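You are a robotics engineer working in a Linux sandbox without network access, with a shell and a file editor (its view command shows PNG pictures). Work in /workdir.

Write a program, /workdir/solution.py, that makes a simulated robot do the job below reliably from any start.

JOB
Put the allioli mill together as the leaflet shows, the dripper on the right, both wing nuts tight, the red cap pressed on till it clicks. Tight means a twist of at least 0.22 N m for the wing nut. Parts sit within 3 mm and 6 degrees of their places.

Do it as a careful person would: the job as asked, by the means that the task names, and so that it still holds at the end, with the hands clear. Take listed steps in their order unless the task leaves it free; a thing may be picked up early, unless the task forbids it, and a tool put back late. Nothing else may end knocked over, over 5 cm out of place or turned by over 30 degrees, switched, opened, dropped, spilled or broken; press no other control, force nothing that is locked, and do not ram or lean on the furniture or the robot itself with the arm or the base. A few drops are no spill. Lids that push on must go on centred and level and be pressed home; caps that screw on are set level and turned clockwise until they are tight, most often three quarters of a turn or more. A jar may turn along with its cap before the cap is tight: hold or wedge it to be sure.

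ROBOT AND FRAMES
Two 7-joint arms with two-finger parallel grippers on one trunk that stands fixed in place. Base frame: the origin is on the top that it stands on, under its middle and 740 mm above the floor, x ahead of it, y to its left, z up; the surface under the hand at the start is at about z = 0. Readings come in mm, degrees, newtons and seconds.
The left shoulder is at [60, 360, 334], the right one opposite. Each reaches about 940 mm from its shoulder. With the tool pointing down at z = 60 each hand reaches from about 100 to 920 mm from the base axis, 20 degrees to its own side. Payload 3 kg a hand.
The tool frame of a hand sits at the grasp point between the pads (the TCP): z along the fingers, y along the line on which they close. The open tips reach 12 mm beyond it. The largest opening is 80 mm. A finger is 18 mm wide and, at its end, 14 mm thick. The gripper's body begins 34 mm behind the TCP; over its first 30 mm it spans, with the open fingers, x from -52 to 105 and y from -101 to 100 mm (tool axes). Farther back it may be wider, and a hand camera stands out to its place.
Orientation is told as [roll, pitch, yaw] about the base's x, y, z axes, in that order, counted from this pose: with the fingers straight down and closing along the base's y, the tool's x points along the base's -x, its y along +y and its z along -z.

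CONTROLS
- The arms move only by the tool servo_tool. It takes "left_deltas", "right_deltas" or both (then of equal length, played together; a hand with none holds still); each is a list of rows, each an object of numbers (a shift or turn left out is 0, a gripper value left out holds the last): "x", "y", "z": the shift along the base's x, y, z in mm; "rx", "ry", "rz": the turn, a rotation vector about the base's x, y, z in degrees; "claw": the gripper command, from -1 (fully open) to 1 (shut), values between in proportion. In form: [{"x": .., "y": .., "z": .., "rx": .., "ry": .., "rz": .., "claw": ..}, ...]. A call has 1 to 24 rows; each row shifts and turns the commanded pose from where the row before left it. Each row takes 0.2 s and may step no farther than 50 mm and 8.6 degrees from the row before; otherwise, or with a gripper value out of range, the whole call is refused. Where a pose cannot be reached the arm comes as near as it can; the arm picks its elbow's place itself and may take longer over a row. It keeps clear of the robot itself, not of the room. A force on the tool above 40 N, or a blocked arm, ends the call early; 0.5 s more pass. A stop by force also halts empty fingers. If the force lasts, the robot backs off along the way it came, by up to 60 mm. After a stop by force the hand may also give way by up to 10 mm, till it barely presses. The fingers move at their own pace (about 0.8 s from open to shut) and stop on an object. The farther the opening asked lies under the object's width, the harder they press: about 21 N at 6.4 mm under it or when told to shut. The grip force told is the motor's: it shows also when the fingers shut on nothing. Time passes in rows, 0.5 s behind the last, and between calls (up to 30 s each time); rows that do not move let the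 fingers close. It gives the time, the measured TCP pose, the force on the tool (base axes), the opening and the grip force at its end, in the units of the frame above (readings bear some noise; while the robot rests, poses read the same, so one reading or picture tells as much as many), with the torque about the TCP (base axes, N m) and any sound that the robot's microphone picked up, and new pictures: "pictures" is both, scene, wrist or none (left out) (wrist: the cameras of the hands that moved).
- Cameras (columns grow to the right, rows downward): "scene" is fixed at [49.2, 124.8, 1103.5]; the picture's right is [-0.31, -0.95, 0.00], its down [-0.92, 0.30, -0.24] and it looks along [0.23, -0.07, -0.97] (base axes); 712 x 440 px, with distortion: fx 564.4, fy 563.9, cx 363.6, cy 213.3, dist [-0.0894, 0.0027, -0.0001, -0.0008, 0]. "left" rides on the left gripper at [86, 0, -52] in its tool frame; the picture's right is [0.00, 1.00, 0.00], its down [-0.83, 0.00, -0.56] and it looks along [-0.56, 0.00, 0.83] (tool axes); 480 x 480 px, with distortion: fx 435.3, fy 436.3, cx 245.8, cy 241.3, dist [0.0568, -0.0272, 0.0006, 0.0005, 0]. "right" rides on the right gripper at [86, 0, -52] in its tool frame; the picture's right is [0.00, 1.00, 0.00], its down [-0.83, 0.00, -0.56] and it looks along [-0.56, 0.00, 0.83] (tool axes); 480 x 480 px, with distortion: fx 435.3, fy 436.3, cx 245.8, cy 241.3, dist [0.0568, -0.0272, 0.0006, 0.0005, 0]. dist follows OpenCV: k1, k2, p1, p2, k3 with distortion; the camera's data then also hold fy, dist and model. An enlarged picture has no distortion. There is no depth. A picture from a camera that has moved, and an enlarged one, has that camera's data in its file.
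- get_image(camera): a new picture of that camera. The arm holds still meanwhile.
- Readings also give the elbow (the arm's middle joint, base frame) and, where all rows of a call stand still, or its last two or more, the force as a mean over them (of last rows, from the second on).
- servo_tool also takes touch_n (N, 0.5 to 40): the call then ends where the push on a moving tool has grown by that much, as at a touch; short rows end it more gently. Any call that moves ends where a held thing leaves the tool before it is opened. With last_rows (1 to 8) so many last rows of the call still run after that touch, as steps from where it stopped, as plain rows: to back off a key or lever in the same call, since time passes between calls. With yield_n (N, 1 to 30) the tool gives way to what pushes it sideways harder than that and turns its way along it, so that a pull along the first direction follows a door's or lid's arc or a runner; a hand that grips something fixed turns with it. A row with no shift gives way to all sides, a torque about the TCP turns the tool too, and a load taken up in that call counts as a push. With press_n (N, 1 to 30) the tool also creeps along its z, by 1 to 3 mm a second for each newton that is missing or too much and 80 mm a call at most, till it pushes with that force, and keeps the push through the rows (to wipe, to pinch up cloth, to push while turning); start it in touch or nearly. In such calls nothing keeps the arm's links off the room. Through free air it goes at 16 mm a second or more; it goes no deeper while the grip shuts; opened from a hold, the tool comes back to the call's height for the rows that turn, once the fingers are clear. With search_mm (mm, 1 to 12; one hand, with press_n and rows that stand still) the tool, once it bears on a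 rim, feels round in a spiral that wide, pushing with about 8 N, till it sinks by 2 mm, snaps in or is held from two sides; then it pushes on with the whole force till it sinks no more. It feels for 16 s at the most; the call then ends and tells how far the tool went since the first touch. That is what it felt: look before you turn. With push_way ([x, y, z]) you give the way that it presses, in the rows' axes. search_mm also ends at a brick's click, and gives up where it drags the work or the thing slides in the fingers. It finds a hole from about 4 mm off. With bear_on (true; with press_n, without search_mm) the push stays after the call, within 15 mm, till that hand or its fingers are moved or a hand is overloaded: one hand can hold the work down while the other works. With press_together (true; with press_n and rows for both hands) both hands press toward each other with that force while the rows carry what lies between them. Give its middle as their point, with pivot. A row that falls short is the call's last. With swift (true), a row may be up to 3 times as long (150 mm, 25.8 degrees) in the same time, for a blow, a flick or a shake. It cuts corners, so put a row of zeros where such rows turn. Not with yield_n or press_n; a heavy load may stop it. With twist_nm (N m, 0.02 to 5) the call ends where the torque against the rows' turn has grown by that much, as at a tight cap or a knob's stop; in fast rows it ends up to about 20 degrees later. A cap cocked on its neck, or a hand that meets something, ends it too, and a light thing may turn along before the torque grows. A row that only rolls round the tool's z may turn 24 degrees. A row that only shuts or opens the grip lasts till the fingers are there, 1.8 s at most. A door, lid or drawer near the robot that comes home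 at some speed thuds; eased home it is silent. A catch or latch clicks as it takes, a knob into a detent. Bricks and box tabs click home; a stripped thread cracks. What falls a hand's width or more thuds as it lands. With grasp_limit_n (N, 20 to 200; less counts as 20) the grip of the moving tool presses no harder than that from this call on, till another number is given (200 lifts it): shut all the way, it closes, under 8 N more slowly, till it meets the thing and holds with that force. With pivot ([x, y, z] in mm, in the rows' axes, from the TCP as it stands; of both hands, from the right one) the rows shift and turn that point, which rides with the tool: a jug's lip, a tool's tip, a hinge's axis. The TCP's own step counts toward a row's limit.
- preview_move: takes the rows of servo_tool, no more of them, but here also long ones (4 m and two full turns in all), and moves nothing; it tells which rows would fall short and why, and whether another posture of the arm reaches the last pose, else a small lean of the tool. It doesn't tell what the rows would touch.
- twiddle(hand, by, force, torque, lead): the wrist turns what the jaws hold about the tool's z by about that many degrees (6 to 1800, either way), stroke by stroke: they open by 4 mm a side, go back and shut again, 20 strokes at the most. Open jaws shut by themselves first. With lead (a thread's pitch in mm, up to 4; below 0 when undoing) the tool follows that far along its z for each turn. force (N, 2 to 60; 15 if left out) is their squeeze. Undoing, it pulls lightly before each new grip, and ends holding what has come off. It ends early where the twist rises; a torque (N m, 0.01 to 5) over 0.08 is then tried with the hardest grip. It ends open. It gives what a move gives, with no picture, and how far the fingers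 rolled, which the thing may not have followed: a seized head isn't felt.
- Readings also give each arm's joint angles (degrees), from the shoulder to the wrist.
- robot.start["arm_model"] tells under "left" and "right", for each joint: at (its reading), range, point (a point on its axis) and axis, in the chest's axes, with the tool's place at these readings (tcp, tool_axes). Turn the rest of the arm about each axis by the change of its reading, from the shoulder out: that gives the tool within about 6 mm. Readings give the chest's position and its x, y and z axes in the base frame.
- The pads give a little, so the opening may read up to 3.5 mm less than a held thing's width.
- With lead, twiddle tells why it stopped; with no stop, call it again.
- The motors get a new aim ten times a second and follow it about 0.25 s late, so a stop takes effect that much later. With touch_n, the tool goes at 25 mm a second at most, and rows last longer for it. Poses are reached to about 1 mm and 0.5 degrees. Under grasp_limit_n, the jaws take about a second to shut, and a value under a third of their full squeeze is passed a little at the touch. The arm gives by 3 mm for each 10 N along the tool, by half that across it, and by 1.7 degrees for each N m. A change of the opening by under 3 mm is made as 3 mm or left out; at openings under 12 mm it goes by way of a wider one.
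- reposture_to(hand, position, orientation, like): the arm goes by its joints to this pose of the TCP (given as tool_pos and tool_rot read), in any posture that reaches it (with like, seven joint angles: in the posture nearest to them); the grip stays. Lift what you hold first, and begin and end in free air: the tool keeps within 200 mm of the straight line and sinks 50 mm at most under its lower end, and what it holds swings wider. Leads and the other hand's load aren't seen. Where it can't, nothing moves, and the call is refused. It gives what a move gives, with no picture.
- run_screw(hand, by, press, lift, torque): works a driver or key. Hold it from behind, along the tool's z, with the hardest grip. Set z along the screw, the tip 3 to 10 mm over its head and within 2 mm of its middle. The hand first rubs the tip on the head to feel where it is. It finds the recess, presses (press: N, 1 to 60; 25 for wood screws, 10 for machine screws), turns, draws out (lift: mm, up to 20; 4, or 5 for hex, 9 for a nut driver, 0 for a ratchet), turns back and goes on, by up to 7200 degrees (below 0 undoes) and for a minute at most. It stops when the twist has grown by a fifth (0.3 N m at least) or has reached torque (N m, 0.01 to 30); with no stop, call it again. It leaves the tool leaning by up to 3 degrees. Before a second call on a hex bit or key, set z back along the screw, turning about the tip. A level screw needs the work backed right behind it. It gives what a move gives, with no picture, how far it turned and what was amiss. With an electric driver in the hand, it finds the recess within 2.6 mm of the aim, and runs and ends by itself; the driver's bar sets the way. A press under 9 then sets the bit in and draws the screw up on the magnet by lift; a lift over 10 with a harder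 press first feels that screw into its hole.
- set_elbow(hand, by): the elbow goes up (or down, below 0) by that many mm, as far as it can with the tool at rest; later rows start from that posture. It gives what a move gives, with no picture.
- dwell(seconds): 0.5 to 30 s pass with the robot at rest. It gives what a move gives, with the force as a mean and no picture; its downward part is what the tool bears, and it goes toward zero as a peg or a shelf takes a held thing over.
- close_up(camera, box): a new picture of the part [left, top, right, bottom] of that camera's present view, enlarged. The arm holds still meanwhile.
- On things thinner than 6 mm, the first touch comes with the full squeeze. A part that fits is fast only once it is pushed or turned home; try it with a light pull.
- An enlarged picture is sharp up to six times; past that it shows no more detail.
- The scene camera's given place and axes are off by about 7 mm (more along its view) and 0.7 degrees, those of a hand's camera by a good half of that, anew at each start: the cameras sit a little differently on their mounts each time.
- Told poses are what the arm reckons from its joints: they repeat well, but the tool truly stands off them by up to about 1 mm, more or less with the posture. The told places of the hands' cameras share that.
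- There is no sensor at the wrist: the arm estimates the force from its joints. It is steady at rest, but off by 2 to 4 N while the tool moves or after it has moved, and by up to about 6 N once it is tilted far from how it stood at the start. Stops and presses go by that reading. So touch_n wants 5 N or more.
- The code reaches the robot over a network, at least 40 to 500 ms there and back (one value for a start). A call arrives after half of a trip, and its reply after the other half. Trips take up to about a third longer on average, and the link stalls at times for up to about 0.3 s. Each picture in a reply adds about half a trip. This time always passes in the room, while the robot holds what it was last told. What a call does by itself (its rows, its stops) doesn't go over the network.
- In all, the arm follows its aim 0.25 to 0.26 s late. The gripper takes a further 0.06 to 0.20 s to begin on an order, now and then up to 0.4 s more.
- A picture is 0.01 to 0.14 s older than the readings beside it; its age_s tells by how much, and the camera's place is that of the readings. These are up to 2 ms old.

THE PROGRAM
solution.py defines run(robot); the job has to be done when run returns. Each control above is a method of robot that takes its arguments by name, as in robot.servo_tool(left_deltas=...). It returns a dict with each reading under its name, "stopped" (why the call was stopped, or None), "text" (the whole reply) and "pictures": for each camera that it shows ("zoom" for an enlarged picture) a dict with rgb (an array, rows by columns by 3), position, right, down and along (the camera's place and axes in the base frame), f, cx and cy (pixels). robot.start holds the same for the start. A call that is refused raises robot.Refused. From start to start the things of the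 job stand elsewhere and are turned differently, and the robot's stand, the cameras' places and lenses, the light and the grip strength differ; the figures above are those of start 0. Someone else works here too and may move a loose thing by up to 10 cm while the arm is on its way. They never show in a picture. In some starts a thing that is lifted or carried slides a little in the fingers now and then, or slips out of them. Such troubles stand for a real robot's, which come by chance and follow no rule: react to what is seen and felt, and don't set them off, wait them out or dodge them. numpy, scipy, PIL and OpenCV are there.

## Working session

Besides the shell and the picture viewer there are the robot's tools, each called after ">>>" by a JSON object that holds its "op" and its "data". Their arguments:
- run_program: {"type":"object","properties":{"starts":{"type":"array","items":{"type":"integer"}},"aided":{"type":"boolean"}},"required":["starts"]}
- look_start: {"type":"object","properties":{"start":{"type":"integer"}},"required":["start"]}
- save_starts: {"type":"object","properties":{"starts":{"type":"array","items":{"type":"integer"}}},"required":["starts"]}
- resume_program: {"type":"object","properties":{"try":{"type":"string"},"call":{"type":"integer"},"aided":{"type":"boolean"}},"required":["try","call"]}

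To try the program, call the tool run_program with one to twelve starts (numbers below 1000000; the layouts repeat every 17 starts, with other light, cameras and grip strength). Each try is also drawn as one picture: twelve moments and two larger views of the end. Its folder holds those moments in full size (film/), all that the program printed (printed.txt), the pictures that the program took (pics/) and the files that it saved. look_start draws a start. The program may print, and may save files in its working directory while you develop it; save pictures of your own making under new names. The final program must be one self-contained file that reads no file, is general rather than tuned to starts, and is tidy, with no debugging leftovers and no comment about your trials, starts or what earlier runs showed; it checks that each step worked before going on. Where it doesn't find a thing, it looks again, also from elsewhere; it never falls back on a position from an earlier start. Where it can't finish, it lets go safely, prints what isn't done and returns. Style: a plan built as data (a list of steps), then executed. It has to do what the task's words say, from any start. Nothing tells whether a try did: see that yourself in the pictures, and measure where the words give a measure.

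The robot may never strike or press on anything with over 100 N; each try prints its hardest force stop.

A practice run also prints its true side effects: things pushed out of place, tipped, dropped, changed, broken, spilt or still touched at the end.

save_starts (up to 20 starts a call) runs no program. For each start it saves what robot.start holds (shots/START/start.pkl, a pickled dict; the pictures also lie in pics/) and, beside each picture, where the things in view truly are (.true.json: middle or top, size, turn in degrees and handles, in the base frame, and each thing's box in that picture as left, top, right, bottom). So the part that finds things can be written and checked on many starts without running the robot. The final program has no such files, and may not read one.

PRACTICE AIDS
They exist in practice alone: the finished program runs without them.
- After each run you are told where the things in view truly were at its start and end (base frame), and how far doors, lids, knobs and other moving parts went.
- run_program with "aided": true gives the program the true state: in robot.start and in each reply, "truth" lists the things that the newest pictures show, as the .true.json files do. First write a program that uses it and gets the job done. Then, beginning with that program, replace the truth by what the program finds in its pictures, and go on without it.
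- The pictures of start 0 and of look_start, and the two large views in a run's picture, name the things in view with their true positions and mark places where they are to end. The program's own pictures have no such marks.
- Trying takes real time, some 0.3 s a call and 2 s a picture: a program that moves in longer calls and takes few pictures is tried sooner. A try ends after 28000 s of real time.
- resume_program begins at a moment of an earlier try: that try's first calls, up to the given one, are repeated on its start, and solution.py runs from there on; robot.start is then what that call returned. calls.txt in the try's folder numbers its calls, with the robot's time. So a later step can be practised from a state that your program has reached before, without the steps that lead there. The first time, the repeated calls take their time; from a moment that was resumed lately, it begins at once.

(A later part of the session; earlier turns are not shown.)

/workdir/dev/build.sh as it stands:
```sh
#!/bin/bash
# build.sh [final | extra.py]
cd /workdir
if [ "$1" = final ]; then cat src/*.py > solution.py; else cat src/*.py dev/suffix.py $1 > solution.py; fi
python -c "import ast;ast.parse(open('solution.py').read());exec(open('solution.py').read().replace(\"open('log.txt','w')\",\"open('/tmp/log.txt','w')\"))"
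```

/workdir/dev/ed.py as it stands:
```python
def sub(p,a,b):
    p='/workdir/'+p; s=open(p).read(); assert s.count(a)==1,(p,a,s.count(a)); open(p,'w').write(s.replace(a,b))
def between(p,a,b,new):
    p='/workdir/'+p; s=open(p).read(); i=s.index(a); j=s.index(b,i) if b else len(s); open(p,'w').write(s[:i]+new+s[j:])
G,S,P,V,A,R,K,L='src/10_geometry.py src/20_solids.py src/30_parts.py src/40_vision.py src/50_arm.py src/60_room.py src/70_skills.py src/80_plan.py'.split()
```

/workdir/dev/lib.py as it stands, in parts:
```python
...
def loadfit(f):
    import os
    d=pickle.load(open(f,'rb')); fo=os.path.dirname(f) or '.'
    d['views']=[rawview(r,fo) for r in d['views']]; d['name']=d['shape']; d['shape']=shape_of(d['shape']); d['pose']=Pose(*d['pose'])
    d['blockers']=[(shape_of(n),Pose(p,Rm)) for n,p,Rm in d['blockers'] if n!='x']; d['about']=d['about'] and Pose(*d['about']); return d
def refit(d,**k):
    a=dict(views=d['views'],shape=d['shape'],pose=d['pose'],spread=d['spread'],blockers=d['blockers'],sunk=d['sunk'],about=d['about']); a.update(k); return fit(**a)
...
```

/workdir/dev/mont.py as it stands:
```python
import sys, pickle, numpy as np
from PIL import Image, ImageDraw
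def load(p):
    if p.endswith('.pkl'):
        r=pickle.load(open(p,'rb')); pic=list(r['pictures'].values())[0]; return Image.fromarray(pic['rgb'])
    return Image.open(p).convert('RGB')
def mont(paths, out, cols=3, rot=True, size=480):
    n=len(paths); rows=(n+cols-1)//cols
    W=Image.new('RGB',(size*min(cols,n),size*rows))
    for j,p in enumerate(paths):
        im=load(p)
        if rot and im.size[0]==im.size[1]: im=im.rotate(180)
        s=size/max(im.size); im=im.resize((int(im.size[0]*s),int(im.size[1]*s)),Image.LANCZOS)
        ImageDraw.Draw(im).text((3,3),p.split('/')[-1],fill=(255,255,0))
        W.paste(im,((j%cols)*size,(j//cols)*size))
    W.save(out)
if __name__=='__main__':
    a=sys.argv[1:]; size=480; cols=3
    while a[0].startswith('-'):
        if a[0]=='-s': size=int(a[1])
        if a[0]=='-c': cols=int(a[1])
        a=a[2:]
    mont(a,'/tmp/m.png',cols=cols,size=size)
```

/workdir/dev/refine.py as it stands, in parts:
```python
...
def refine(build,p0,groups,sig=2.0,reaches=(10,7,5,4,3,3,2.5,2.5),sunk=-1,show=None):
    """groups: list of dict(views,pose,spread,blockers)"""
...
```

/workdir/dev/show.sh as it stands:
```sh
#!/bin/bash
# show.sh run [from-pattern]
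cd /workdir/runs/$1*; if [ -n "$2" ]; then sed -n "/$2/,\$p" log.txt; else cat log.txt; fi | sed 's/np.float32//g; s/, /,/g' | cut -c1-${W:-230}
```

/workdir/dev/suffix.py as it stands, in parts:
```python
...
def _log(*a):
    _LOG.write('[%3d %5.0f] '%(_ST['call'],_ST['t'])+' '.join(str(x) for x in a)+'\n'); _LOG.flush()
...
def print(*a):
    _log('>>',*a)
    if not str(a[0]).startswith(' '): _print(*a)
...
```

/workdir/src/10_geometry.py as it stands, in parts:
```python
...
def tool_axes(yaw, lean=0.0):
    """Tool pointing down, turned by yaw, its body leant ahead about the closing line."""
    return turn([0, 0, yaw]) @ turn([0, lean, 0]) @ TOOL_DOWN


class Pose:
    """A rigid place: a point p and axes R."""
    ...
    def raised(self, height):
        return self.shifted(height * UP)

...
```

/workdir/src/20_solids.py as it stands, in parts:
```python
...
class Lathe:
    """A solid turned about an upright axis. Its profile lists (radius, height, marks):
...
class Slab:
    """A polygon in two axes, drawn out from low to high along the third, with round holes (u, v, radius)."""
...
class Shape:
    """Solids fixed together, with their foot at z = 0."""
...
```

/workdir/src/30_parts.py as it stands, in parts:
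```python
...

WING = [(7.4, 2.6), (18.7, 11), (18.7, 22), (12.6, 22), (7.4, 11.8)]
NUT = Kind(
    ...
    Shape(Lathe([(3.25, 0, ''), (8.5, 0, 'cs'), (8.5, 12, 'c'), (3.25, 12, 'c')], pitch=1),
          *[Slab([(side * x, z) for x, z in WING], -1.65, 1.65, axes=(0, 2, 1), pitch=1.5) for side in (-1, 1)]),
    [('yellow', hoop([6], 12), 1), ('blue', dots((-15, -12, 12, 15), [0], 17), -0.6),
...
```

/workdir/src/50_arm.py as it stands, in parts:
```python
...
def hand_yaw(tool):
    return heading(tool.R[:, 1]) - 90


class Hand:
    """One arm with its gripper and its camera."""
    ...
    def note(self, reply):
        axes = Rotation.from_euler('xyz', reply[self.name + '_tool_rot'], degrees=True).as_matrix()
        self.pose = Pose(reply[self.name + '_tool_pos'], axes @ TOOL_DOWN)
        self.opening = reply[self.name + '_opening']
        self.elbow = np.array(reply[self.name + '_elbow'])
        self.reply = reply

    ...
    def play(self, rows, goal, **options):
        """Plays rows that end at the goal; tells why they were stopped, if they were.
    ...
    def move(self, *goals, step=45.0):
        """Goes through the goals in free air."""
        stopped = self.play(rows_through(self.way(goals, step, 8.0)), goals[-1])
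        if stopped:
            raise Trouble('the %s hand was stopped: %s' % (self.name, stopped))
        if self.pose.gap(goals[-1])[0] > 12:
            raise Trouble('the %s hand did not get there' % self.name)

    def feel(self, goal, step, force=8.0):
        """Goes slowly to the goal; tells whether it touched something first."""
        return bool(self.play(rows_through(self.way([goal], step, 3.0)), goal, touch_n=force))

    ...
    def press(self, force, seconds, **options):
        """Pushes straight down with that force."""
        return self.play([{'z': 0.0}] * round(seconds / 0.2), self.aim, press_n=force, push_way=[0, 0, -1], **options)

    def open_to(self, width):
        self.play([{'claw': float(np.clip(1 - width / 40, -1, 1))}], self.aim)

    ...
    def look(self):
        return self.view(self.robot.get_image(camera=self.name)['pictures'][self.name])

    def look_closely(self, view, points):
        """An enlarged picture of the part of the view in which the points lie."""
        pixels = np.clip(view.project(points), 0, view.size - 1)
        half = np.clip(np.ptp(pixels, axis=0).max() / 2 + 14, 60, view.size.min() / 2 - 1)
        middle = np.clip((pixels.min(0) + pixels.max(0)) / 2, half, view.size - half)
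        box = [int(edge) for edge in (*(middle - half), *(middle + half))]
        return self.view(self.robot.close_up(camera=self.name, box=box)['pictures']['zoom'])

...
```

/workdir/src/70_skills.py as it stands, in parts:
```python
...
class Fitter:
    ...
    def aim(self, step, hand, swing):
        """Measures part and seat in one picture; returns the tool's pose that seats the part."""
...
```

```bash
cd /workdir; dev/show.sh 017 '>> bridge'; ls runs/017_start3 | grep jpg
```

```text
[ 81   123] >> bridge
[ 83   126]     servo l 13  [380.2,301.1,410.3] [-0.1,33.7,-0.1] F [-0.7,-2.5,0.3] Mz -0.53 op 23.9 [22,-20,-12,126,2,107,11]  
[ 84   126]   fit f013 BRIDGE p [439.8,265.4,14.0] yaw -86.8 tilt 0.0 d [0.2,0.2,0.0] [0.0,0.0,-0.0] sup 0.81 n 394
[ 86   129]     servo l 1  [380.2,300.8,410.2] [0.0,33.7,-0.1] F [-0.7,-2.5,0.2] Mz -0.52 op 69.7   
[ 87   132]     servo l 14  [436.4,341.2,88.7] [-0.1,0.1,-87.1] F [0.1,-3.2,0.7] Mz -0.2 op 69.7 [31,5,-26,160,8,16,-90]  
[ 87   132]  approach ('bridge','left','pinch',6,'yaw',-87,'lean',0,'room 26.2 strain 0.00') 1.6s
[ 88   132]   fit f014 BRIDGE p [439.8,266.0,14.0] yaw -86.9 tilt 0.0 d [-0.6,0.1,0.0] [0.0,0.0,-0.1] sup 0.99 n 264
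[ 89   134]     servo l 2  [436.6,342.0,63.8] [-0.1,0.1,-87.0] F [0.1,-2.2,0.4] Mz 0.05 op 69.7   
[ 90   136]     servo l 7 {'touch_n': 8.0} [435.9,342.0,28.7] [-0.1,0.1,-87.0] F [-1.2,-1.9,3.0] Mz -0.03 op 69.7   
[ 91   136]   fit f015 BRIDGE p [439.9,265.9,14.0] yaw -86.9 tilt 0.0 d [0.2,0.1,0.0] [0.0,0.0,0.0] sup 0.82 n 90
[ 92   138]     servo l 1  [436.0,341.8,28.9] [-0.1,0.1,-87.0] F [-1.2,-2.0,3.2] Mz -0.02 op 51.7   
[ 93   139]     servo l 2  [436.1,341.8,40.7] [-0.1,0.2,-87.0] F [-0.5,-2.0,-3.4] Mz -0.05 op 51.7   
[ 95   144]     servo l 16  [301.1,75.7,160.2] [0.0,0.2,-90.0] F [-0.9,-2.3,0.8] Mz -0.08 op 51.7 [52,-11,-2,161,-1,30,-39]  
[ 97   144]   fit f016 BRIDGE p [301.5,-0.2,144.2] yaw -90.6 tilt 1.0 d [-0.1,0.2,-0.9] [0.1,0.8,-0.7] sup 0.80 n 162
[ 97   144]   fit f017 BASE p [301.2,-0.1,0.4] yaw -90.0 tilt 0.0 d [0.2,-0.0,0.0] [0.0,0.0,0.0] sup 0.91 n 475
[ 98   146]     servo l 2  [300.2,76.3,149.8] [-0.3,-0.6,-89.4] F [-1.0,-3.4,-0.4] Mz 0.05 op 51.7   
[ 99   150]     servo l 16 {'touch_n': 6.0} [299.9,76.4,121.1] [-0.3,-0.6,-89.4] F [-0.5,-1.1,1.9] Mz 0.02 op 51.7 [52,-3,-2,162,1,21,-41] STOP stopped in row 16 (left hand): touch
[ 99   150] >>    short -0.1
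[100   151]     servo l 1  [299.9,76.5,121.0] [-0.3,-0.6,-89.4] F [-0.7,-1.3,1.3] Mz 0.01 op 69.7   
[101   152]     servo l 2  [299.8,76.4,136.2] [-0.3,-0.6,-89.5] F [-0.3,-1.2,0.0] Mz -0.04 op 69.7   
[102   153]     servo l 2  [300.8,76.6,181.9] [-0.2,-0.6,-89.5] F [0.1,-1.2,0.0] Mz -0.01 op 69.7   
[102   153] >> left wing nut
[104   157]     servo l 14  [380.4,299.9,410.6] [0.2,33.9,0.2] F [-0.5,-2.1,0.8] Mz -0.42 op 69.7 [20,-19,-11,125,2,107,11]  
[105   157]   fit f018 NUT p [451.7,-100.5,0.0] yaw 132.4 tilt 0.0 d [0.0,-0.2,0.0] [0.0,0.0,-0.1] sup 0.88 n 199
[105   157]   fit f019 NUT p [210.8,-148.0,0.0] yaw 39.9 tilt 0.0 d [0.1,0.2,0.0] [0.0,0.0,-0.0] sup 0.91 n 199
[107   159]     servo r 1  [381.0,-299.1,410.3] [0.5,34.0,0.3] F [1.3,-3.5,-0.1] Mz -0.11 op 50.9   
[108   162]     servo r 11  [451.9,-100.1,73.4] [0.0,-0.1,42.5] F [1.0,-1.8,1.0] Mz 0.15 op 50.9 [18,18,14,142,-12,21,0]  
[108   162]  approach ('wing nut','right','pinch',0,'yaw',42,'lean',0,'room 18.3 strain 0.00') 1.6s
[109   162]   fit f020 NUT p [451.4,-99.1,0.0] yaw 132.5 tilt 0.0 d [1.2,-0.8,0.0] [0.0,0.0,0.1] sup 0.96 n 195
[110   164]     servo r 2  [451.9,-99.3,48.5] [0.0,-0.1,42.5] F [1.4,-2.0,0.1] Mz 0.01 op 50.9   
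[111   166]     servo r 7 {'touch_n': 8.0} [451.1,-98.8,14.1] [0.0,-0.1,42.5] F [-0.2,-0.9,0.0] Mz 0.08 op 50.9   
[112   166]   fit f021 NUT p [451.3,-99.2,0.0] yaw 129.7 tilt 0.0 d [-0.0,0.2,0.0] [0.0,0.0,-2.8] sup 0.83 n 187
[113   167]     servo r 1  [452.3,-99.2,14.2] [0.0,-0.1,39.9] F [0.2,-1.1,-1.7] Mz 0.02 op 50.9   
[114   168]     servo r 1  [451.2,-99.2,14.3] [0.0,-0.1,40.0] F [0.7,-1.4,-1.4] Mz -0.01 op 50.9   
[115   170]     servo r 1  [451.6,-99.4,14.6] [0.2,0.1,39.6] F [0.1,0.0,0.6] Mz -0.04 op 37.3   
[116   171]     servo r 3  [451.3,-99.6,25.7] [0.2,0.2,39.6] F [-0.6,-0.5,-2.3] Mz 0.01 op 37.3   
[118   175]     servo r 14  [300.8,86.4,160.8] [0.4,0.1,0.1] F [0.6,-2.2,-0.9] Mz -0.02 op 37.3 [37,10,24,136,-6,35,66]  
[120   175]   fit f022 NUT p [301.3,87.9,145.9] yaw 91.5 tilt 1.2 d [0.6,1.4,-0.3] [1.0,-0.4,1.3] sup 0.84 n 356
[120   175]   fit f023 BASE p [300.6,1.1,0.3] yaw -90.1 tilt 0.0 d [-0.4,-0.3,0.0] [0.0,0.0,0.0] sup 0.87 n 173
[121   177]     servo r 2  [299.9,85.5,150.3] [-0.6,0.4,-1.5] F [1.1,-1.2,0.1] Mz 0.03 op 37.3   
[122   178]     servo r 1  [300.0,85.4,150.4] [-0.6,0.4,-1.5] F [0.9,-1.1,0.0] Mz 0.02 op 37.3   
[123   180]     servo r 4 {'touch_n': 6.0} [300.8,85.0,142.9] [-0.6,0.4,-1.5] F [2.0,-2.4,1.3] Mz 0.03 op 37.3   
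[123   180] >>    short -2.3
[123   180] Traceback (most recent call last):
  File "solution.py",line 1369,in run
    try: _run(_Spy(robot))
         ~~~~^^^^^^^^^^^^^
  File "solution.py",line 1296,in run
    fitter.perform(step)
    ~~~~~~~~~~~~~~^^^^^^
  File "solution.py",line 1249,in perform
    seat = step.finish(self,hand,seat)
  File "solution.py",line 1373,in _stop
    def _stop(self,hand,seat): raise Trouble('stop')
                               ^^^^^^^^^^^^^^^^^^^^^
<run_path>.Trouble: stop

f003_MORTAR.jpg
f004_MORTAR.jpg
f005_MORTAR.jpg
f006_MORTAR.jpg
f007_BASE.jpg
f008_RING.jpg
f009_RING.jpg
f010_RING.jpg
f011_RING.jpg
f012_MORTAR.jpg
f013_BRIDGE.jpg
f014_BRIDGE.jpg
f015_BRIDGE.jpg
f016_BRIDGE.jpg
f017_BASE.jpg
f018_NUT.jpg
f019_NUT.jpg
f020_NUT.jpg
f021_NUT.jpg
f022_NUT.jpg
f023_BASE.jpg
```

```bash
cd /workdir/runs/017_start3; python ../../dev/mont.py -s 480 -c 3 f016_BRIDGE.jpg f017_BASE.jpg f020_NUT.jpg f021_NUT.jpg f022_NUT.jpg f023_BASE.jpg
```

```text
(no output)
```

View /tmp/m.png

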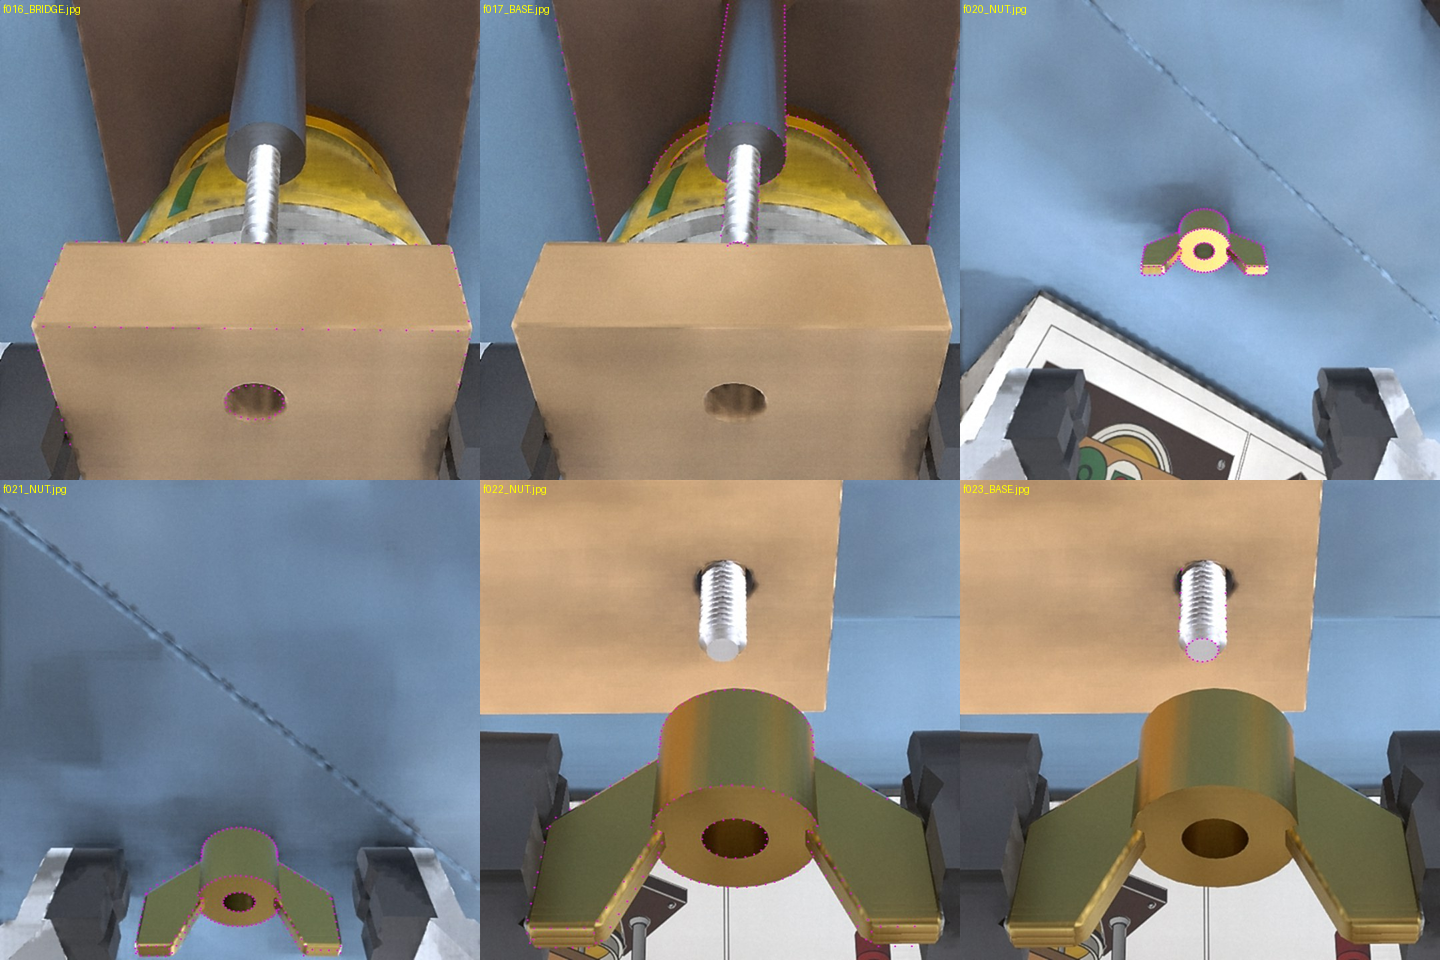

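```bash
cd /workdir; tail -8 runs/017_start3/calls.txt; cat > /tmp/r.py <<'E'
exec(open('/workdir/dev/refine.py').read())
R='/workdir/runs/017_start3/'
def build(r,h,hole,w0,wz0,wx,wz1,wz2,wx2,wz3,t):
    W=[(w0,wz0),(wx,wz1),(wx,wz2),(wx2,wz2),(w0,wz3)]
    return Shape(Lathe([(hole, 0, ''), (r, 0, 'cs'), (r, h, 'c'), (hole, h, 'c')], pitch=1),
          *[Slab([(side * x, z) for x, z in W], -t, t, axes=(0, 2, 1), pitch=1.0) for side in (-1, 1)])
gs=[]
for n,sp in((20,(1,1,.3,.2,.2,3)),(21,(1,1,.3,.2,.2,3)),(22,(1,1,1,1,1,3))):
    d=loadfit(R+'f%03d.pkl'%n); m=refit(d); gs.append(dict(views=d['views'],pose=m.pose,spread=sp))
p,ch=refine(build,dict(r=(8.5,.5),h=(12,.5),hole=(3.25,.5),w0=(7.4,.3),wz0=2.6,wx=(18.7,.5),wz1=11,wz2=(22,1),wx2=12.6,wz3=11.8,t=(1.65,.5)),gs,show=[0,1,2])
print(np.round(ch,2))
E
python /tmp/r.py; grep -o '"name": "wing nut"[^}]*' shots/3/pics/000_scene.true.json | head -2; python - <<'E'
import json
for t in json.load(open('/workdir/shots/3/pics/000_scene.true.json'))['things']:
    if 'nut' in t['name']: print(t)
E
```

```text
116 171.0 s servo_tool
117 171.6 s preview_move
118 175.1 s servo_tool
119 175.3 s get_image
120 175.7 s close_up
121 177.1 s servo_tool
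122 178.0 s servo_tool
123 179.6 s servo_tool
r=8.47(0.04), h=12.01(0.08), hole=3.29(0.04), w0=7.26(0.07), wz0=2.58(0.14), wx=18.65(0.07), wz1=11.34(0.13), wz2=21.79(0.10), wx2=11.95(0.07), wz3=12.14(0.18), t=1.60(0.04) inliers 0.95
[[ 0.01  0.09 -0.03 -0.05  0.01 -0.21]
 [ 0.04 -0.06 -0.07  0.01  0.02  1.94]
 [ 0.05  0.56  0.35  0.21  0.01  0.62]]
"name": "wing nut", "centre": [210.0, -148.0, 11.0], "size": [38.0, 17.0, 22.0], "yaw": -139.0, "tilt": 0, "foot_top_z": [0.0, 22.0], "box": [393, 263, 407, 281]
"name": "wing nut", "centre": [451.0, -100.0, 11.0], "size": [38.0, 17.0, 22.0], "yaw": -48.0, "tilt": 0, "foot_top_z": [0.0, 22.0], "box": [381, 150, 396, 163]
{'name': 'wing nut', 'centre': [210.0, -148.0, 11.0], 'size': [38.0, 17.0, 22.0], 'yaw': -139.0, 'tilt': 0, 'foot_top_z': [0.0, 22.0], 'box': [393, 263, 407, 281]}
{'name': 'wing nut', 'centre': [451.0, -100.0, 11.0], 'size': [38.0, 17.0, 22.0], 'yaw': -48.0, 'tilt': 0, 'foot_top_z': [0.0, 22.0], 'box': [381, 150, 396, 163]}
```

View /tmp/m.png

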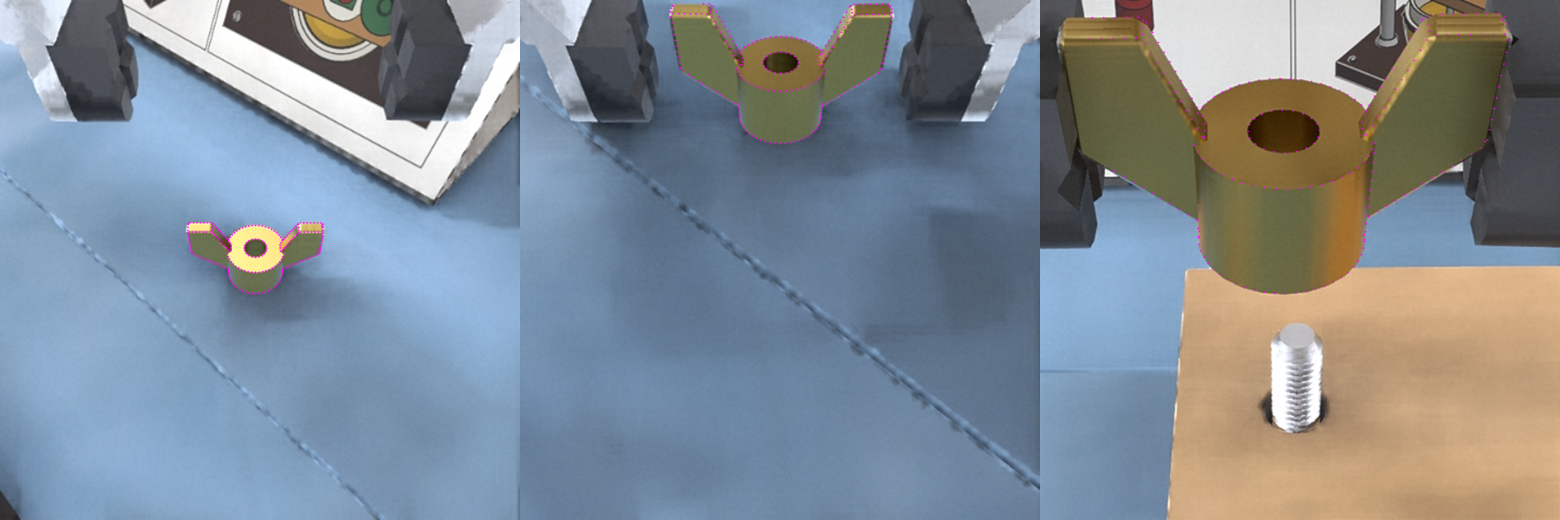

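```bash
cd /workdir; python - <<'E'
exec(open('dev/ed.py').read())
sub(P,"WING = [(7.4, 2.6), (18.7, 11), (18.7, 22), (12.6, 22), (7.4, 11.8)]","WING = [(7.3, 2.6), (18.7, 11.3), (18.7, 21.8), (12, 21.8), (7.3, 12.1)]")
sub(P,"-1.65, 1.65, axes","-1.6, 1.6, axes")
E
cat > /tmp/e.py <<'E'
def _tr(rep,word):
    return [(t['centre'],t['yaw'],t['tilt'],t['foot_top_z']) for t in rep.get('truth') or [] if word in t['name']]
def _run(robot):
    h=Hand(robot,'right')
    def peek():
        rep=robot.get_image(camera='right'); _log('truth',_tr(rep,'nut'))
    h.feel(h.aim.raised(-6),1.0,force=6); peek()
    h.press(5,1.0); peek()
    rep=robot.twiddle(hand='right',by=360,lead=1.0); h.note(rep); _log(rep['text'][-600:]); peek()
    rep=robot.twiddle(hand='right',by=1800,lead=1.0,torque=0.3); h.note(rep); _log(rep['text'][-600:]); peek()
E
dev/build.sh /tmp/e.py
```

```text
(no output)
```

>>> {"op": "resume_program", "data": {"try": "017_start3", "call": 123, "aided": true}}

```text
start 3: the program ran to its end; ended at 281 s after 8 calls; force stops 0; side effects: none; picture: runs/018_start3/film.png
truly, at the start (base frame, mm): small yellow mortar middle [226.0, 226.0, 31.0], turned -80.0 degrees; splash ring middle [223.0, 378.0, 13.0], turned -79.0 degrees; mill bridge middle [438.0, 266.0, 21.0], turned -87.0 degrees; amber oil dripper middle [474.0, -254.0, 47.0], turned -100.0 degrees; dripper lid middle [308.0, -289.0, 12.0], turned -97.0 degrees; beater middle [459.0, -337.0, 97.0], turned -100.0 degrees; green crank middle [359.0, -401.0, 20.0], turned -93.0 degrees; wing nut middle [210.0, -148.0, 11.0], turned -139.0 degrees; wing nut middle [451.0, -100.0, 11.0], turned -48.0 degrees; red hub cap middle [292.0, -187.0, 9.0], turned -71.0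 degrees; allioli mill leaflet middle [602.0, 84.0, 133.0], turned -89.0 degrees; beater holder middle [466.0, -298.0, 49.0], turned -100.0 degrees; bridge rest middle [438.0, 266.0, 7.0], turned -87.0 degrees
truly, at the end (base frame, mm): small yellow mortar middle [300.0, 0.0, 49.0], turned -94.0 degrees; splash ring middle [300.0, -1.0, 86.0], turned -166.0 degrees; mill bridge middle [300.0, 0.0, 113.0], turned -90.0 degrees; wing nut middle [210.0, -148.0, 11.0], turned -139.0 degrees; wing nut middle [300.0, 85.0, 133.0], turned 59.0 degrees; red hub cap middle [292.0, -187.0, 9.0], turned -71.0 degrees; bridge rest middle [438.0, 266.0, 7.0], turned -87.0 degrees; allioli mill leaflet middle [602.0, 84.0, 133.0], turned -89.0 degrees
```

```bash
cd /workdir; W=700 dev/show.sh 018
```

```text
[  1   181]     servo r 7 {'touch_n': 6} [301.3,84.8,140.6] [-0.6,0.4,-1.5] F [2.7,-1.2,1.4] Mz -0.02 op 37.3  STOP stopped in row 4 (right hand): touch
[  2   181] truth [([210.0,-148.0,11.0],-139.0,0,[0.0,22.0]),([300.0,85.0,137.0],-89.0,0,[126.0,148.0])]
[  3   183]     servo r 5 {'press_n': 5} [301.2,84.8,140.6] [-0.6,0.4,-1.5] F [4.2,-1.3,3.1] Mz -0.02 op 37.3   
[  4   183] truth [([210.0,-148.0,11.0],-139.0,0,[0.0,22.0]),([300.0,85.0,137.0],-89.0,0,[126.0,148.0])]
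[  5   213]     twidd r 0 {'hand': 'right','by': 360,'lead': 1.0} [300.4,85.2,139.4] [-0.2,0.8,-1.4] F [-1.0,-1.5,0.3] Mz -0.01 op 57.6 [39,12,22,136,-7,33,68]  fingers rolled: 360.0 | strokes: 3
[  5   213] ,-0.32]
left_opening: 69.7
left_grasp_force: 0.0
left_joint angles: [20.3,-19.4,-11.1,125.4,2.3,107.1,11.0]
left_elbow: [38.8,385.0,658.8]
right_tool_pos: [300.4,85.2,139.4]
right_tool_rot: [-0.2,0.8,-1.4]
right_ft_force: [-1.0,-1.5,0.3]
right_mean force: [-1.12,-1.85,0.28]
right_moment: [0.06,0.14,-0.01]
right_opening: 57.6
right_grasp_force: 0.2
right_joint angles: [39.2,12.5,21.7,135.8,-7.4,33.3,68.0]
right_elbow: [151.8,-245.9,626.1]
chest position: [0.0,-0.1,333.9]
chest axes: [[1.0,0.0,0.0],[0.0,1.0,0.0],[0.0,0.0,1.0]]
fingers rolled: 360.0
strokes: 3
[  6   213] truth [([210.0,-148.0,11.0],-139.0,0,[0.0,22.0]),([300.0,85.0,136.0],-90.0,0,[125.0,147.0])]
[  7   281]     twidd r 0 {'hand': 'right','by': 1800,'lead': 1.0,'torque': 0.3} [300.2,85.0,136.8] [0.2,0.9,-31.4] F [-0.4,-2.2,-0.8] Mz 0.01 op 57.6 [45,12,16,137,-5,32,96]  fingers rolled: 930.0 | strokes: 6
[  7   281]  -0.32]
left_opening: 69.7
left_grasp_force: 0.0
left_joint angles: [20.3,-19.4,-11.0,125.4,2.3,107.1,11.0]
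left_elbow: [38.8,385.0,658.8]
right_tool_pos: [300.2,85.0,136.8]
right_tool_rot: [0.2,0.9,-31.4]
right_ft_force: [-0.4,-2.2,-0.8]
right_mean force: [-0.37,-2.08,-0.68]
right_moment: [0.18,0.11,0.01]
right_opening: 57.6
right_grasp_force: 0.1
right_joint angles: [45.3,12.2,15.7,136.6,-4.6,31.6,96.0]
right_elbow: [145.9,-242.2,626.0]
chest position: [0.0,-0.1,333.9]
chest axes: [[1.0,0.0,0.0],[0.0,1.0,0.0],[0.0,0.0,1.0]]
fingers rolled: 930.0
strokes: 6
[  8   281] truth [([210.0,-148.0,11.0],-139.0,0,[0.0,22.0]),([300.0,85.0,133.0],59.0,0,[122.0,144.0])]
```

```bash
cd /workdir; cat runs/018_start3/calls.txt | tail -10; cat > /tmp/e.py <<'E'
def _tr(rep,word):
    return [(t['centre'],t['yaw'],t['tilt'],t['foot_top_z']) for t in rep.get('truth') or [] if word in t['name']]
def _run(robot):
    h=Hand(robot,'right')
    def peek():
        rep=robot.get_image(camera='right'); _log('truth',_tr(rep,'nut')[-1:])
    for i in range(3):
        rep=robot.twiddle(hand='right',by=1800,lead=1.0,torque=0.3); h.note(rep); _log({k:v for k,v in rep.items() if not re.match('left|right|chest|text|truth',k)}); peek()
    v=h.look(); h.look_closely(v,np.array([[280,65,120],[320,105,145.]]))
E
dev/build.sh /tmp/e.py
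```

```text
122 178.0 s servo_tool
123 179.6 s servo_tool
124 181.2 s servo_tool
125 181.4 s get_image
126 183.3 s servo_tool
127 183.5 s get_image
128 213.0 s twiddle
129 213.2 s get_image
130 280.8 s twiddle
131 281.0 s get_image
```

>>> {"op": "resume_program", "data": {"try": "018_start3", "call": 131, "aided": true}}

```text
start 3: the program ran to its end; ended at 386 s after 8 calls; force stops 0; side effects: none; picture: runs/019_start3/film.png
truly, at the start (base frame, mm): small yellow mortar middle [226.0, 226.0, 31.0], turned -80.0 degrees; splash ring middle [223.0, 378.0, 13.0], turned -79.0 degrees; mill bridge middle [438.0, 266.0, 21.0], turned -87.0 degrees; amber oil dripper middle [474.0, -254.0, 47.0], turned -100.0 degrees; dripper lid middle [308.0, -289.0, 12.0], turned -97.0 degrees; beater middle [459.0, -337.0, 97.0], turned -100.0 degrees; green crank middle [359.0, -401.0, 20.0], turned -93.0 degrees; wing nut middle [210.0, -148.0, 11.0], turned -139.0 degrees; wing nut middle [451.0, -100.0, 11.0], turned -48.0 degrees; red hub cap middle [292.0, -187.0, 9.0], turned -71.0 degrees; allioli mill leaflet middle [602.0, 84.0, 133.0], turned -89.0 degrees; beater holder middle [466.0, -298.0, 49.0], turned -100.0 degrees; bridge rest middle [438.0, 266.0, 7.0], turned -87.0 degrees
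truly, at the end (base frame, mm): small yellow mortar middle [300.0, 0.0, 49.0], turned -94.0 degrees; splash ring middle [300.0, -1.0, 86.0], turned -166.0 degrees; mill bridge middle [300.0, 0.0, 113.0], turned -90.0 degrees; wing nut middle [210.0, -148.0, 11.0], turned -139.0 degrees; wing nut middle [300.0, 85.0, 131.0], turned -128.0 degrees; red hub cap middle [292.0, -187.0, 9.0], turned -71.0 degrees; bridge rest middle [438.0, 266.0, 7.0], turned -87.0 degrees; allioli mill leaflet middle [602.0, 84.0, 133.0], turned -89.0 degrees
```

```bash
cd /workdir; W=700 dev/show.sh 019
```

```text
[  1   361]     twidd r 0 {'hand': 'right','by': 1800,'lead': 1.0,'torque': 0.3} [299.9,85.0,132.5] [0.3,-0.3,34.9] F [-0.8,-1.5,-0.2] Mz 0.13 op 16.0 [38,13,23,137,-10,31,34] STOP fingers rolled: 852.0 | strokes: 6 | stopped: the grip shut on nothing
[  1   361] {'stopped': 'the grip shut on nothing','t': 361.2,'fingers rolled': 852.0,'strokes': 6,'pictures': {}}
[  2   361] truth [([300.0,85.0,131.0],-112.0,0,[120.0,142.0])]
[  3   373]     twidd r 0 {'hand': 'right','by': 1800,'lead': 1.0,'torque': 0.3} [300.1,85.1,132.3] [0.1,-0.4,25.6] F [0.7,-2.9,-1.0] Mz -0.01 op 25.9 [39,13,22,136,-10,31,43] STOP fingers rolled: 2.0 | strokes: 2 | stopped: the twist at the wrist rose to the torque asked for
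[  3   373] {'stopped': 'the twist at the wrist rose to the torque asked for','t': 372.9,'fingers rolled': 2.0,'strokes': 2,'pictures': {}}
[  4   373] truth [([300.0,85.0,131.0],-123.0,0,[120.0,142.0])]
[  5   385]     twidd r 0 {'hand': 'right','by': 1800,'lead': 1.0,'torque': 0.3} [300.3,85.2,132.3] [0.0,-0.4,19.7] F [-0.2,-0.6,-0.2] Mz 0.11 op 25.9 [40,13,21,136,-10,31,49] STOP fingers rolled: 2.0 | strokes: 2 | stopped: the twist at the wrist rose to the torque asked for
[  5   385] {'stopped': 'the twist at the wrist rose to the torque asked for','t': 384.9,'fingers rolled': 2.0,'strokes': 2,'pictures': {}}
[  6   385] truth [([300.0,85.0,131.0],-128.0,0,[120.0,142.0])]
```

```bash
cd /workdir; cat > /tmp/e.py <<'E'
def _tr(rep,word):
    return [(t['centre'],t['yaw'],t['tilt'],t['foot_top_z']) for t in rep.get('truth') or [] if word in t['name']]
def _run(robot):
    h=Hand(robot,'right')
    def peek():
        rep=robot.get_image(camera='right'); _log('truth',_tr(rep,'nut')[-1:],rep['right_moment'],rep['right_grasp_force'])
    at=lambda yaw: Pose([300.2,85.1,137],tool_axes(yaw))
    h.open_to(52)
    h.move(at(hand_yaw(h.pose))); h.move(at(0),at(59),at(120)); peek()
    h.move(at(59))
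    def roll(a,b,step,**o):
        n=int(np.ceil(abs(b-a)/step)); return h.play([{'rz':(b-a)/n}]*n,at(b),**o)
    # wrist range for right at this spot
    for i in range(4):
        if i==0: roll(59,239,24)
        h.open_to(21); roll(239,239-222,24,twist_nm=0.15); peek(); h.open_to(52); roll(hand_yaw(h.pose),239,24)
    h.open_to(21); roll(239,239-150,24,twist_nm=0.15); peek()
    y=hand_yaw(h.pose)
    for i in range(26):
        roll(y,y-5,2.5); y-=5; peek()
E
dev/build.sh /tmp/e.py
```

```text
(no output)
```

>>> {"op": "resume_program", "data": {"try": "018_start3", "call": 131, "aided": true}}

```text
start 3: the program ran to its end; ended at 288 s after 4 calls; force stops 0; side effects: none; picture: runs/020_start3/film.png
truly, at the start (base frame, mm): small yellow mortar middle [226.0, 226.0, 31.0], turned -80.0 degrees; splash ring middle [223.0, 378.0, 13.0], turned -79.0 degrees; mill bridge middle [438.0, 266.0, 21.0], turned -87.0 degrees; amber oil dripper middle [474.0, -254.0, 47.0], turned -100.0 degrees; dripper lid middle [308.0, -289.0, 12.0], turned -97.0 degrees; beater middle [459.0, -337.0, 97.0], turned -100.0 degrees; green crank middle [359.0, -401.0, 20.0], turned -93.0 degrees; wing nut middle [210.0, -148.0, 11.0], turned -139.0 degrees; wing nut middle [451.0, -100.0, 11.0], turned -48.0 degrees; red hub cap middle [292.0, -187.0, 9.0], turned -71.0 degrees; allioli mill leaflet middle [602.0, 84.0, 133.0], turned -89.0 degrees; beater holder middle [466.0, -298.0, 49.0], turned -100.0 degrees; bridge rest middle [438.0, 266.0, 7.0], turned -87.0 degrees
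truly, at the end (base frame, mm): small yellow mortar middle [300.0, 0.0, 49.0], turned -94.0 degrees; splash ring middle [300.0, -1.0, 86.0], turned -166.0 degrees; mill bridge middle [300.0, 0.0, 113.0], turned -90.0 degrees; wing nut middle [210.0, -148.0, 11.0], turned -139.0 degrees; wing nut middle [300.0, 85.0, 133.0], turned 59.0 degrees; red hub cap middle [292.0, -187.0, 9.0], turned -71.0 degrees; bridge rest middle [438.0, 266.0, 7.0], turned -87.0 degrees; allioli mill leaflet middle [602.0, 84.0, 133.0], turned -89.0 degrees
(h.pose))); h.move(at(0),at(59),at(120)); peek()
                                                                ~~~~^^
  File "solution.py", line 1376, in peek
    rep=robot.get_image(camera='right'); _log('truth',_tr(rep,'nut')[-1:],rep['right_moment'],rep['right_grasp_force'])
                                                                          ~~~^^^^^^^^^^^^^^^^
KeyError: 'right_moment'
```

```bash
cd /workdir; W=300 dev/show.sh 020
```

```text
[  1   282]     servo r 1  [300.1,85.0,136.7] [0.2,0.9,-31.4] F [-0.3,-2.0,-0.6] Mz 0.01 op 51.7   
[  2   283]     servo r 1  [300.6,84.9,137.4] [0.1,-0.4,-31.4] F [1.2,-2.2,-0.9] Mz 0.0 op 51.7   
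[  3   288]     servo r 20  [300.8,85.1,136.8] [0.0,-0.2,120.1] F [-0.6,-2.6,1.3] Mz 0.04 op 51.7 [24,15,36,136,-16,33,-47]  
[  4   288] Traceback (most recent call last):
  File "solution.py",line 1369,in run
    try: _run(_Spy(robot))
         ~~~~^^^^^^^^^^^^^
  File "solution.py",line 1379,in _run
    h.move(at(hand_yaw(h.pose))); h.move(at(0),at(59),at(120)); peek()
                                                                ~~~~^^
  File "solution.py",line 1376,in peek
    rep=robot.get_image(camera='right'); _log('truth',_tr(rep,'nut')[-1:],rep['right_moment'],rep['right_grasp_force'])
                                                                          ~~~^^^^^^^^^^^^^^^^
KeyError: 'right_moment'
```

```bash
cd /workdir; sed -i "s/,rep\['right_moment'\],rep\['right_grasp_force'\])/,h.reply['right_moment'],h.reply['right_grasp_force'])/" /tmp/e.py; dev/build.sh /tmp/e.py
```

```text
(no output)
```

>>> {"op": "resume_program", "data": {"try": "018_start3", "call": 131, "aided": true}}

```text
start 3: the program ran to its end; ended at 364 s after 81 calls; force stops 0; side effects: am nut1 is still touched; picture: runs/021_start3/film.png
truly, at the start (base frame, mm): small yellow mortar middle [226.0, 226.0, 31.0], turned -80.0 degrees; splash ring middle [223.0, 378.0, 13.0], turned -79.0 degrees; mill bridge middle [438.0, 266.0, 21.0], turned -87.0 degrees; amber oil dripper middle [474.0, -254.0, 47.0], turned -100.0 degrees; dripper lid middle [308.0, -289.0, 12.0], turned -97.0 degrees; beater middle [459.0, -337.0, 97.0], turned -100.0 degrees; green crank middle [359.0, -401.0, 20.0], turned -93.0 degrees; wing nut middle [210.0, -148.0, 11.0], turned -139.0 degrees; wing nut middle [451.0, -100.0, 11.0], turned -48.0 degrees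; red hub cap middle [292.0, -187.0, 9.0], turned -71.0 degrees; allioli mill leaflet middle [602.0, 84.0, 133.0], turned -89.0 degrees; beater holder middle [466.0, -298.0, 49.0], turned -100.0 degrees; bridge rest middle [438.0, 266.0, 7.0], turned -87.0 degrees
truly, at the end (base frame, mm): small yellow mortar middle [300.0, 0.0, 49.0], turned -94.0 degrees; splash ring middle [300.0, -1.0, 86.0], turned -166.0 degrees; mill bridge middle [300.0, 0.0, 113.0], turned -90.0 degrees; amber oil dripper middle [474.0, -254.0, 47.0], turned -100.0 degrees; dripper lid middle [308.0, -289.0, 12.0], turned -97.0 degrees; beater middle [459.0, -337.0, 97.0], turned -100.0 degrees; green crank middle [359.0, -401.0, 20.0], turned -93.0 degrees; wing nut middle [210.0, -148.0, 11.0], turned -139.0 degrees; wing nut middle [300.0, 85.0, 132.0], turned -101.0 degrees; red hub cap middle [292.0, -187.0, 9.0], turned -71.0 degrees; bridge rest middle [438.0, 266.0, 7.0], turned -87.0 degrees; allioli mill leaflet middle [602.0, 84.0, 133.0], turned -89.0 degrees; beater holder middle [466.0, -298.0, 49.0], turned -100.0 degrees
```

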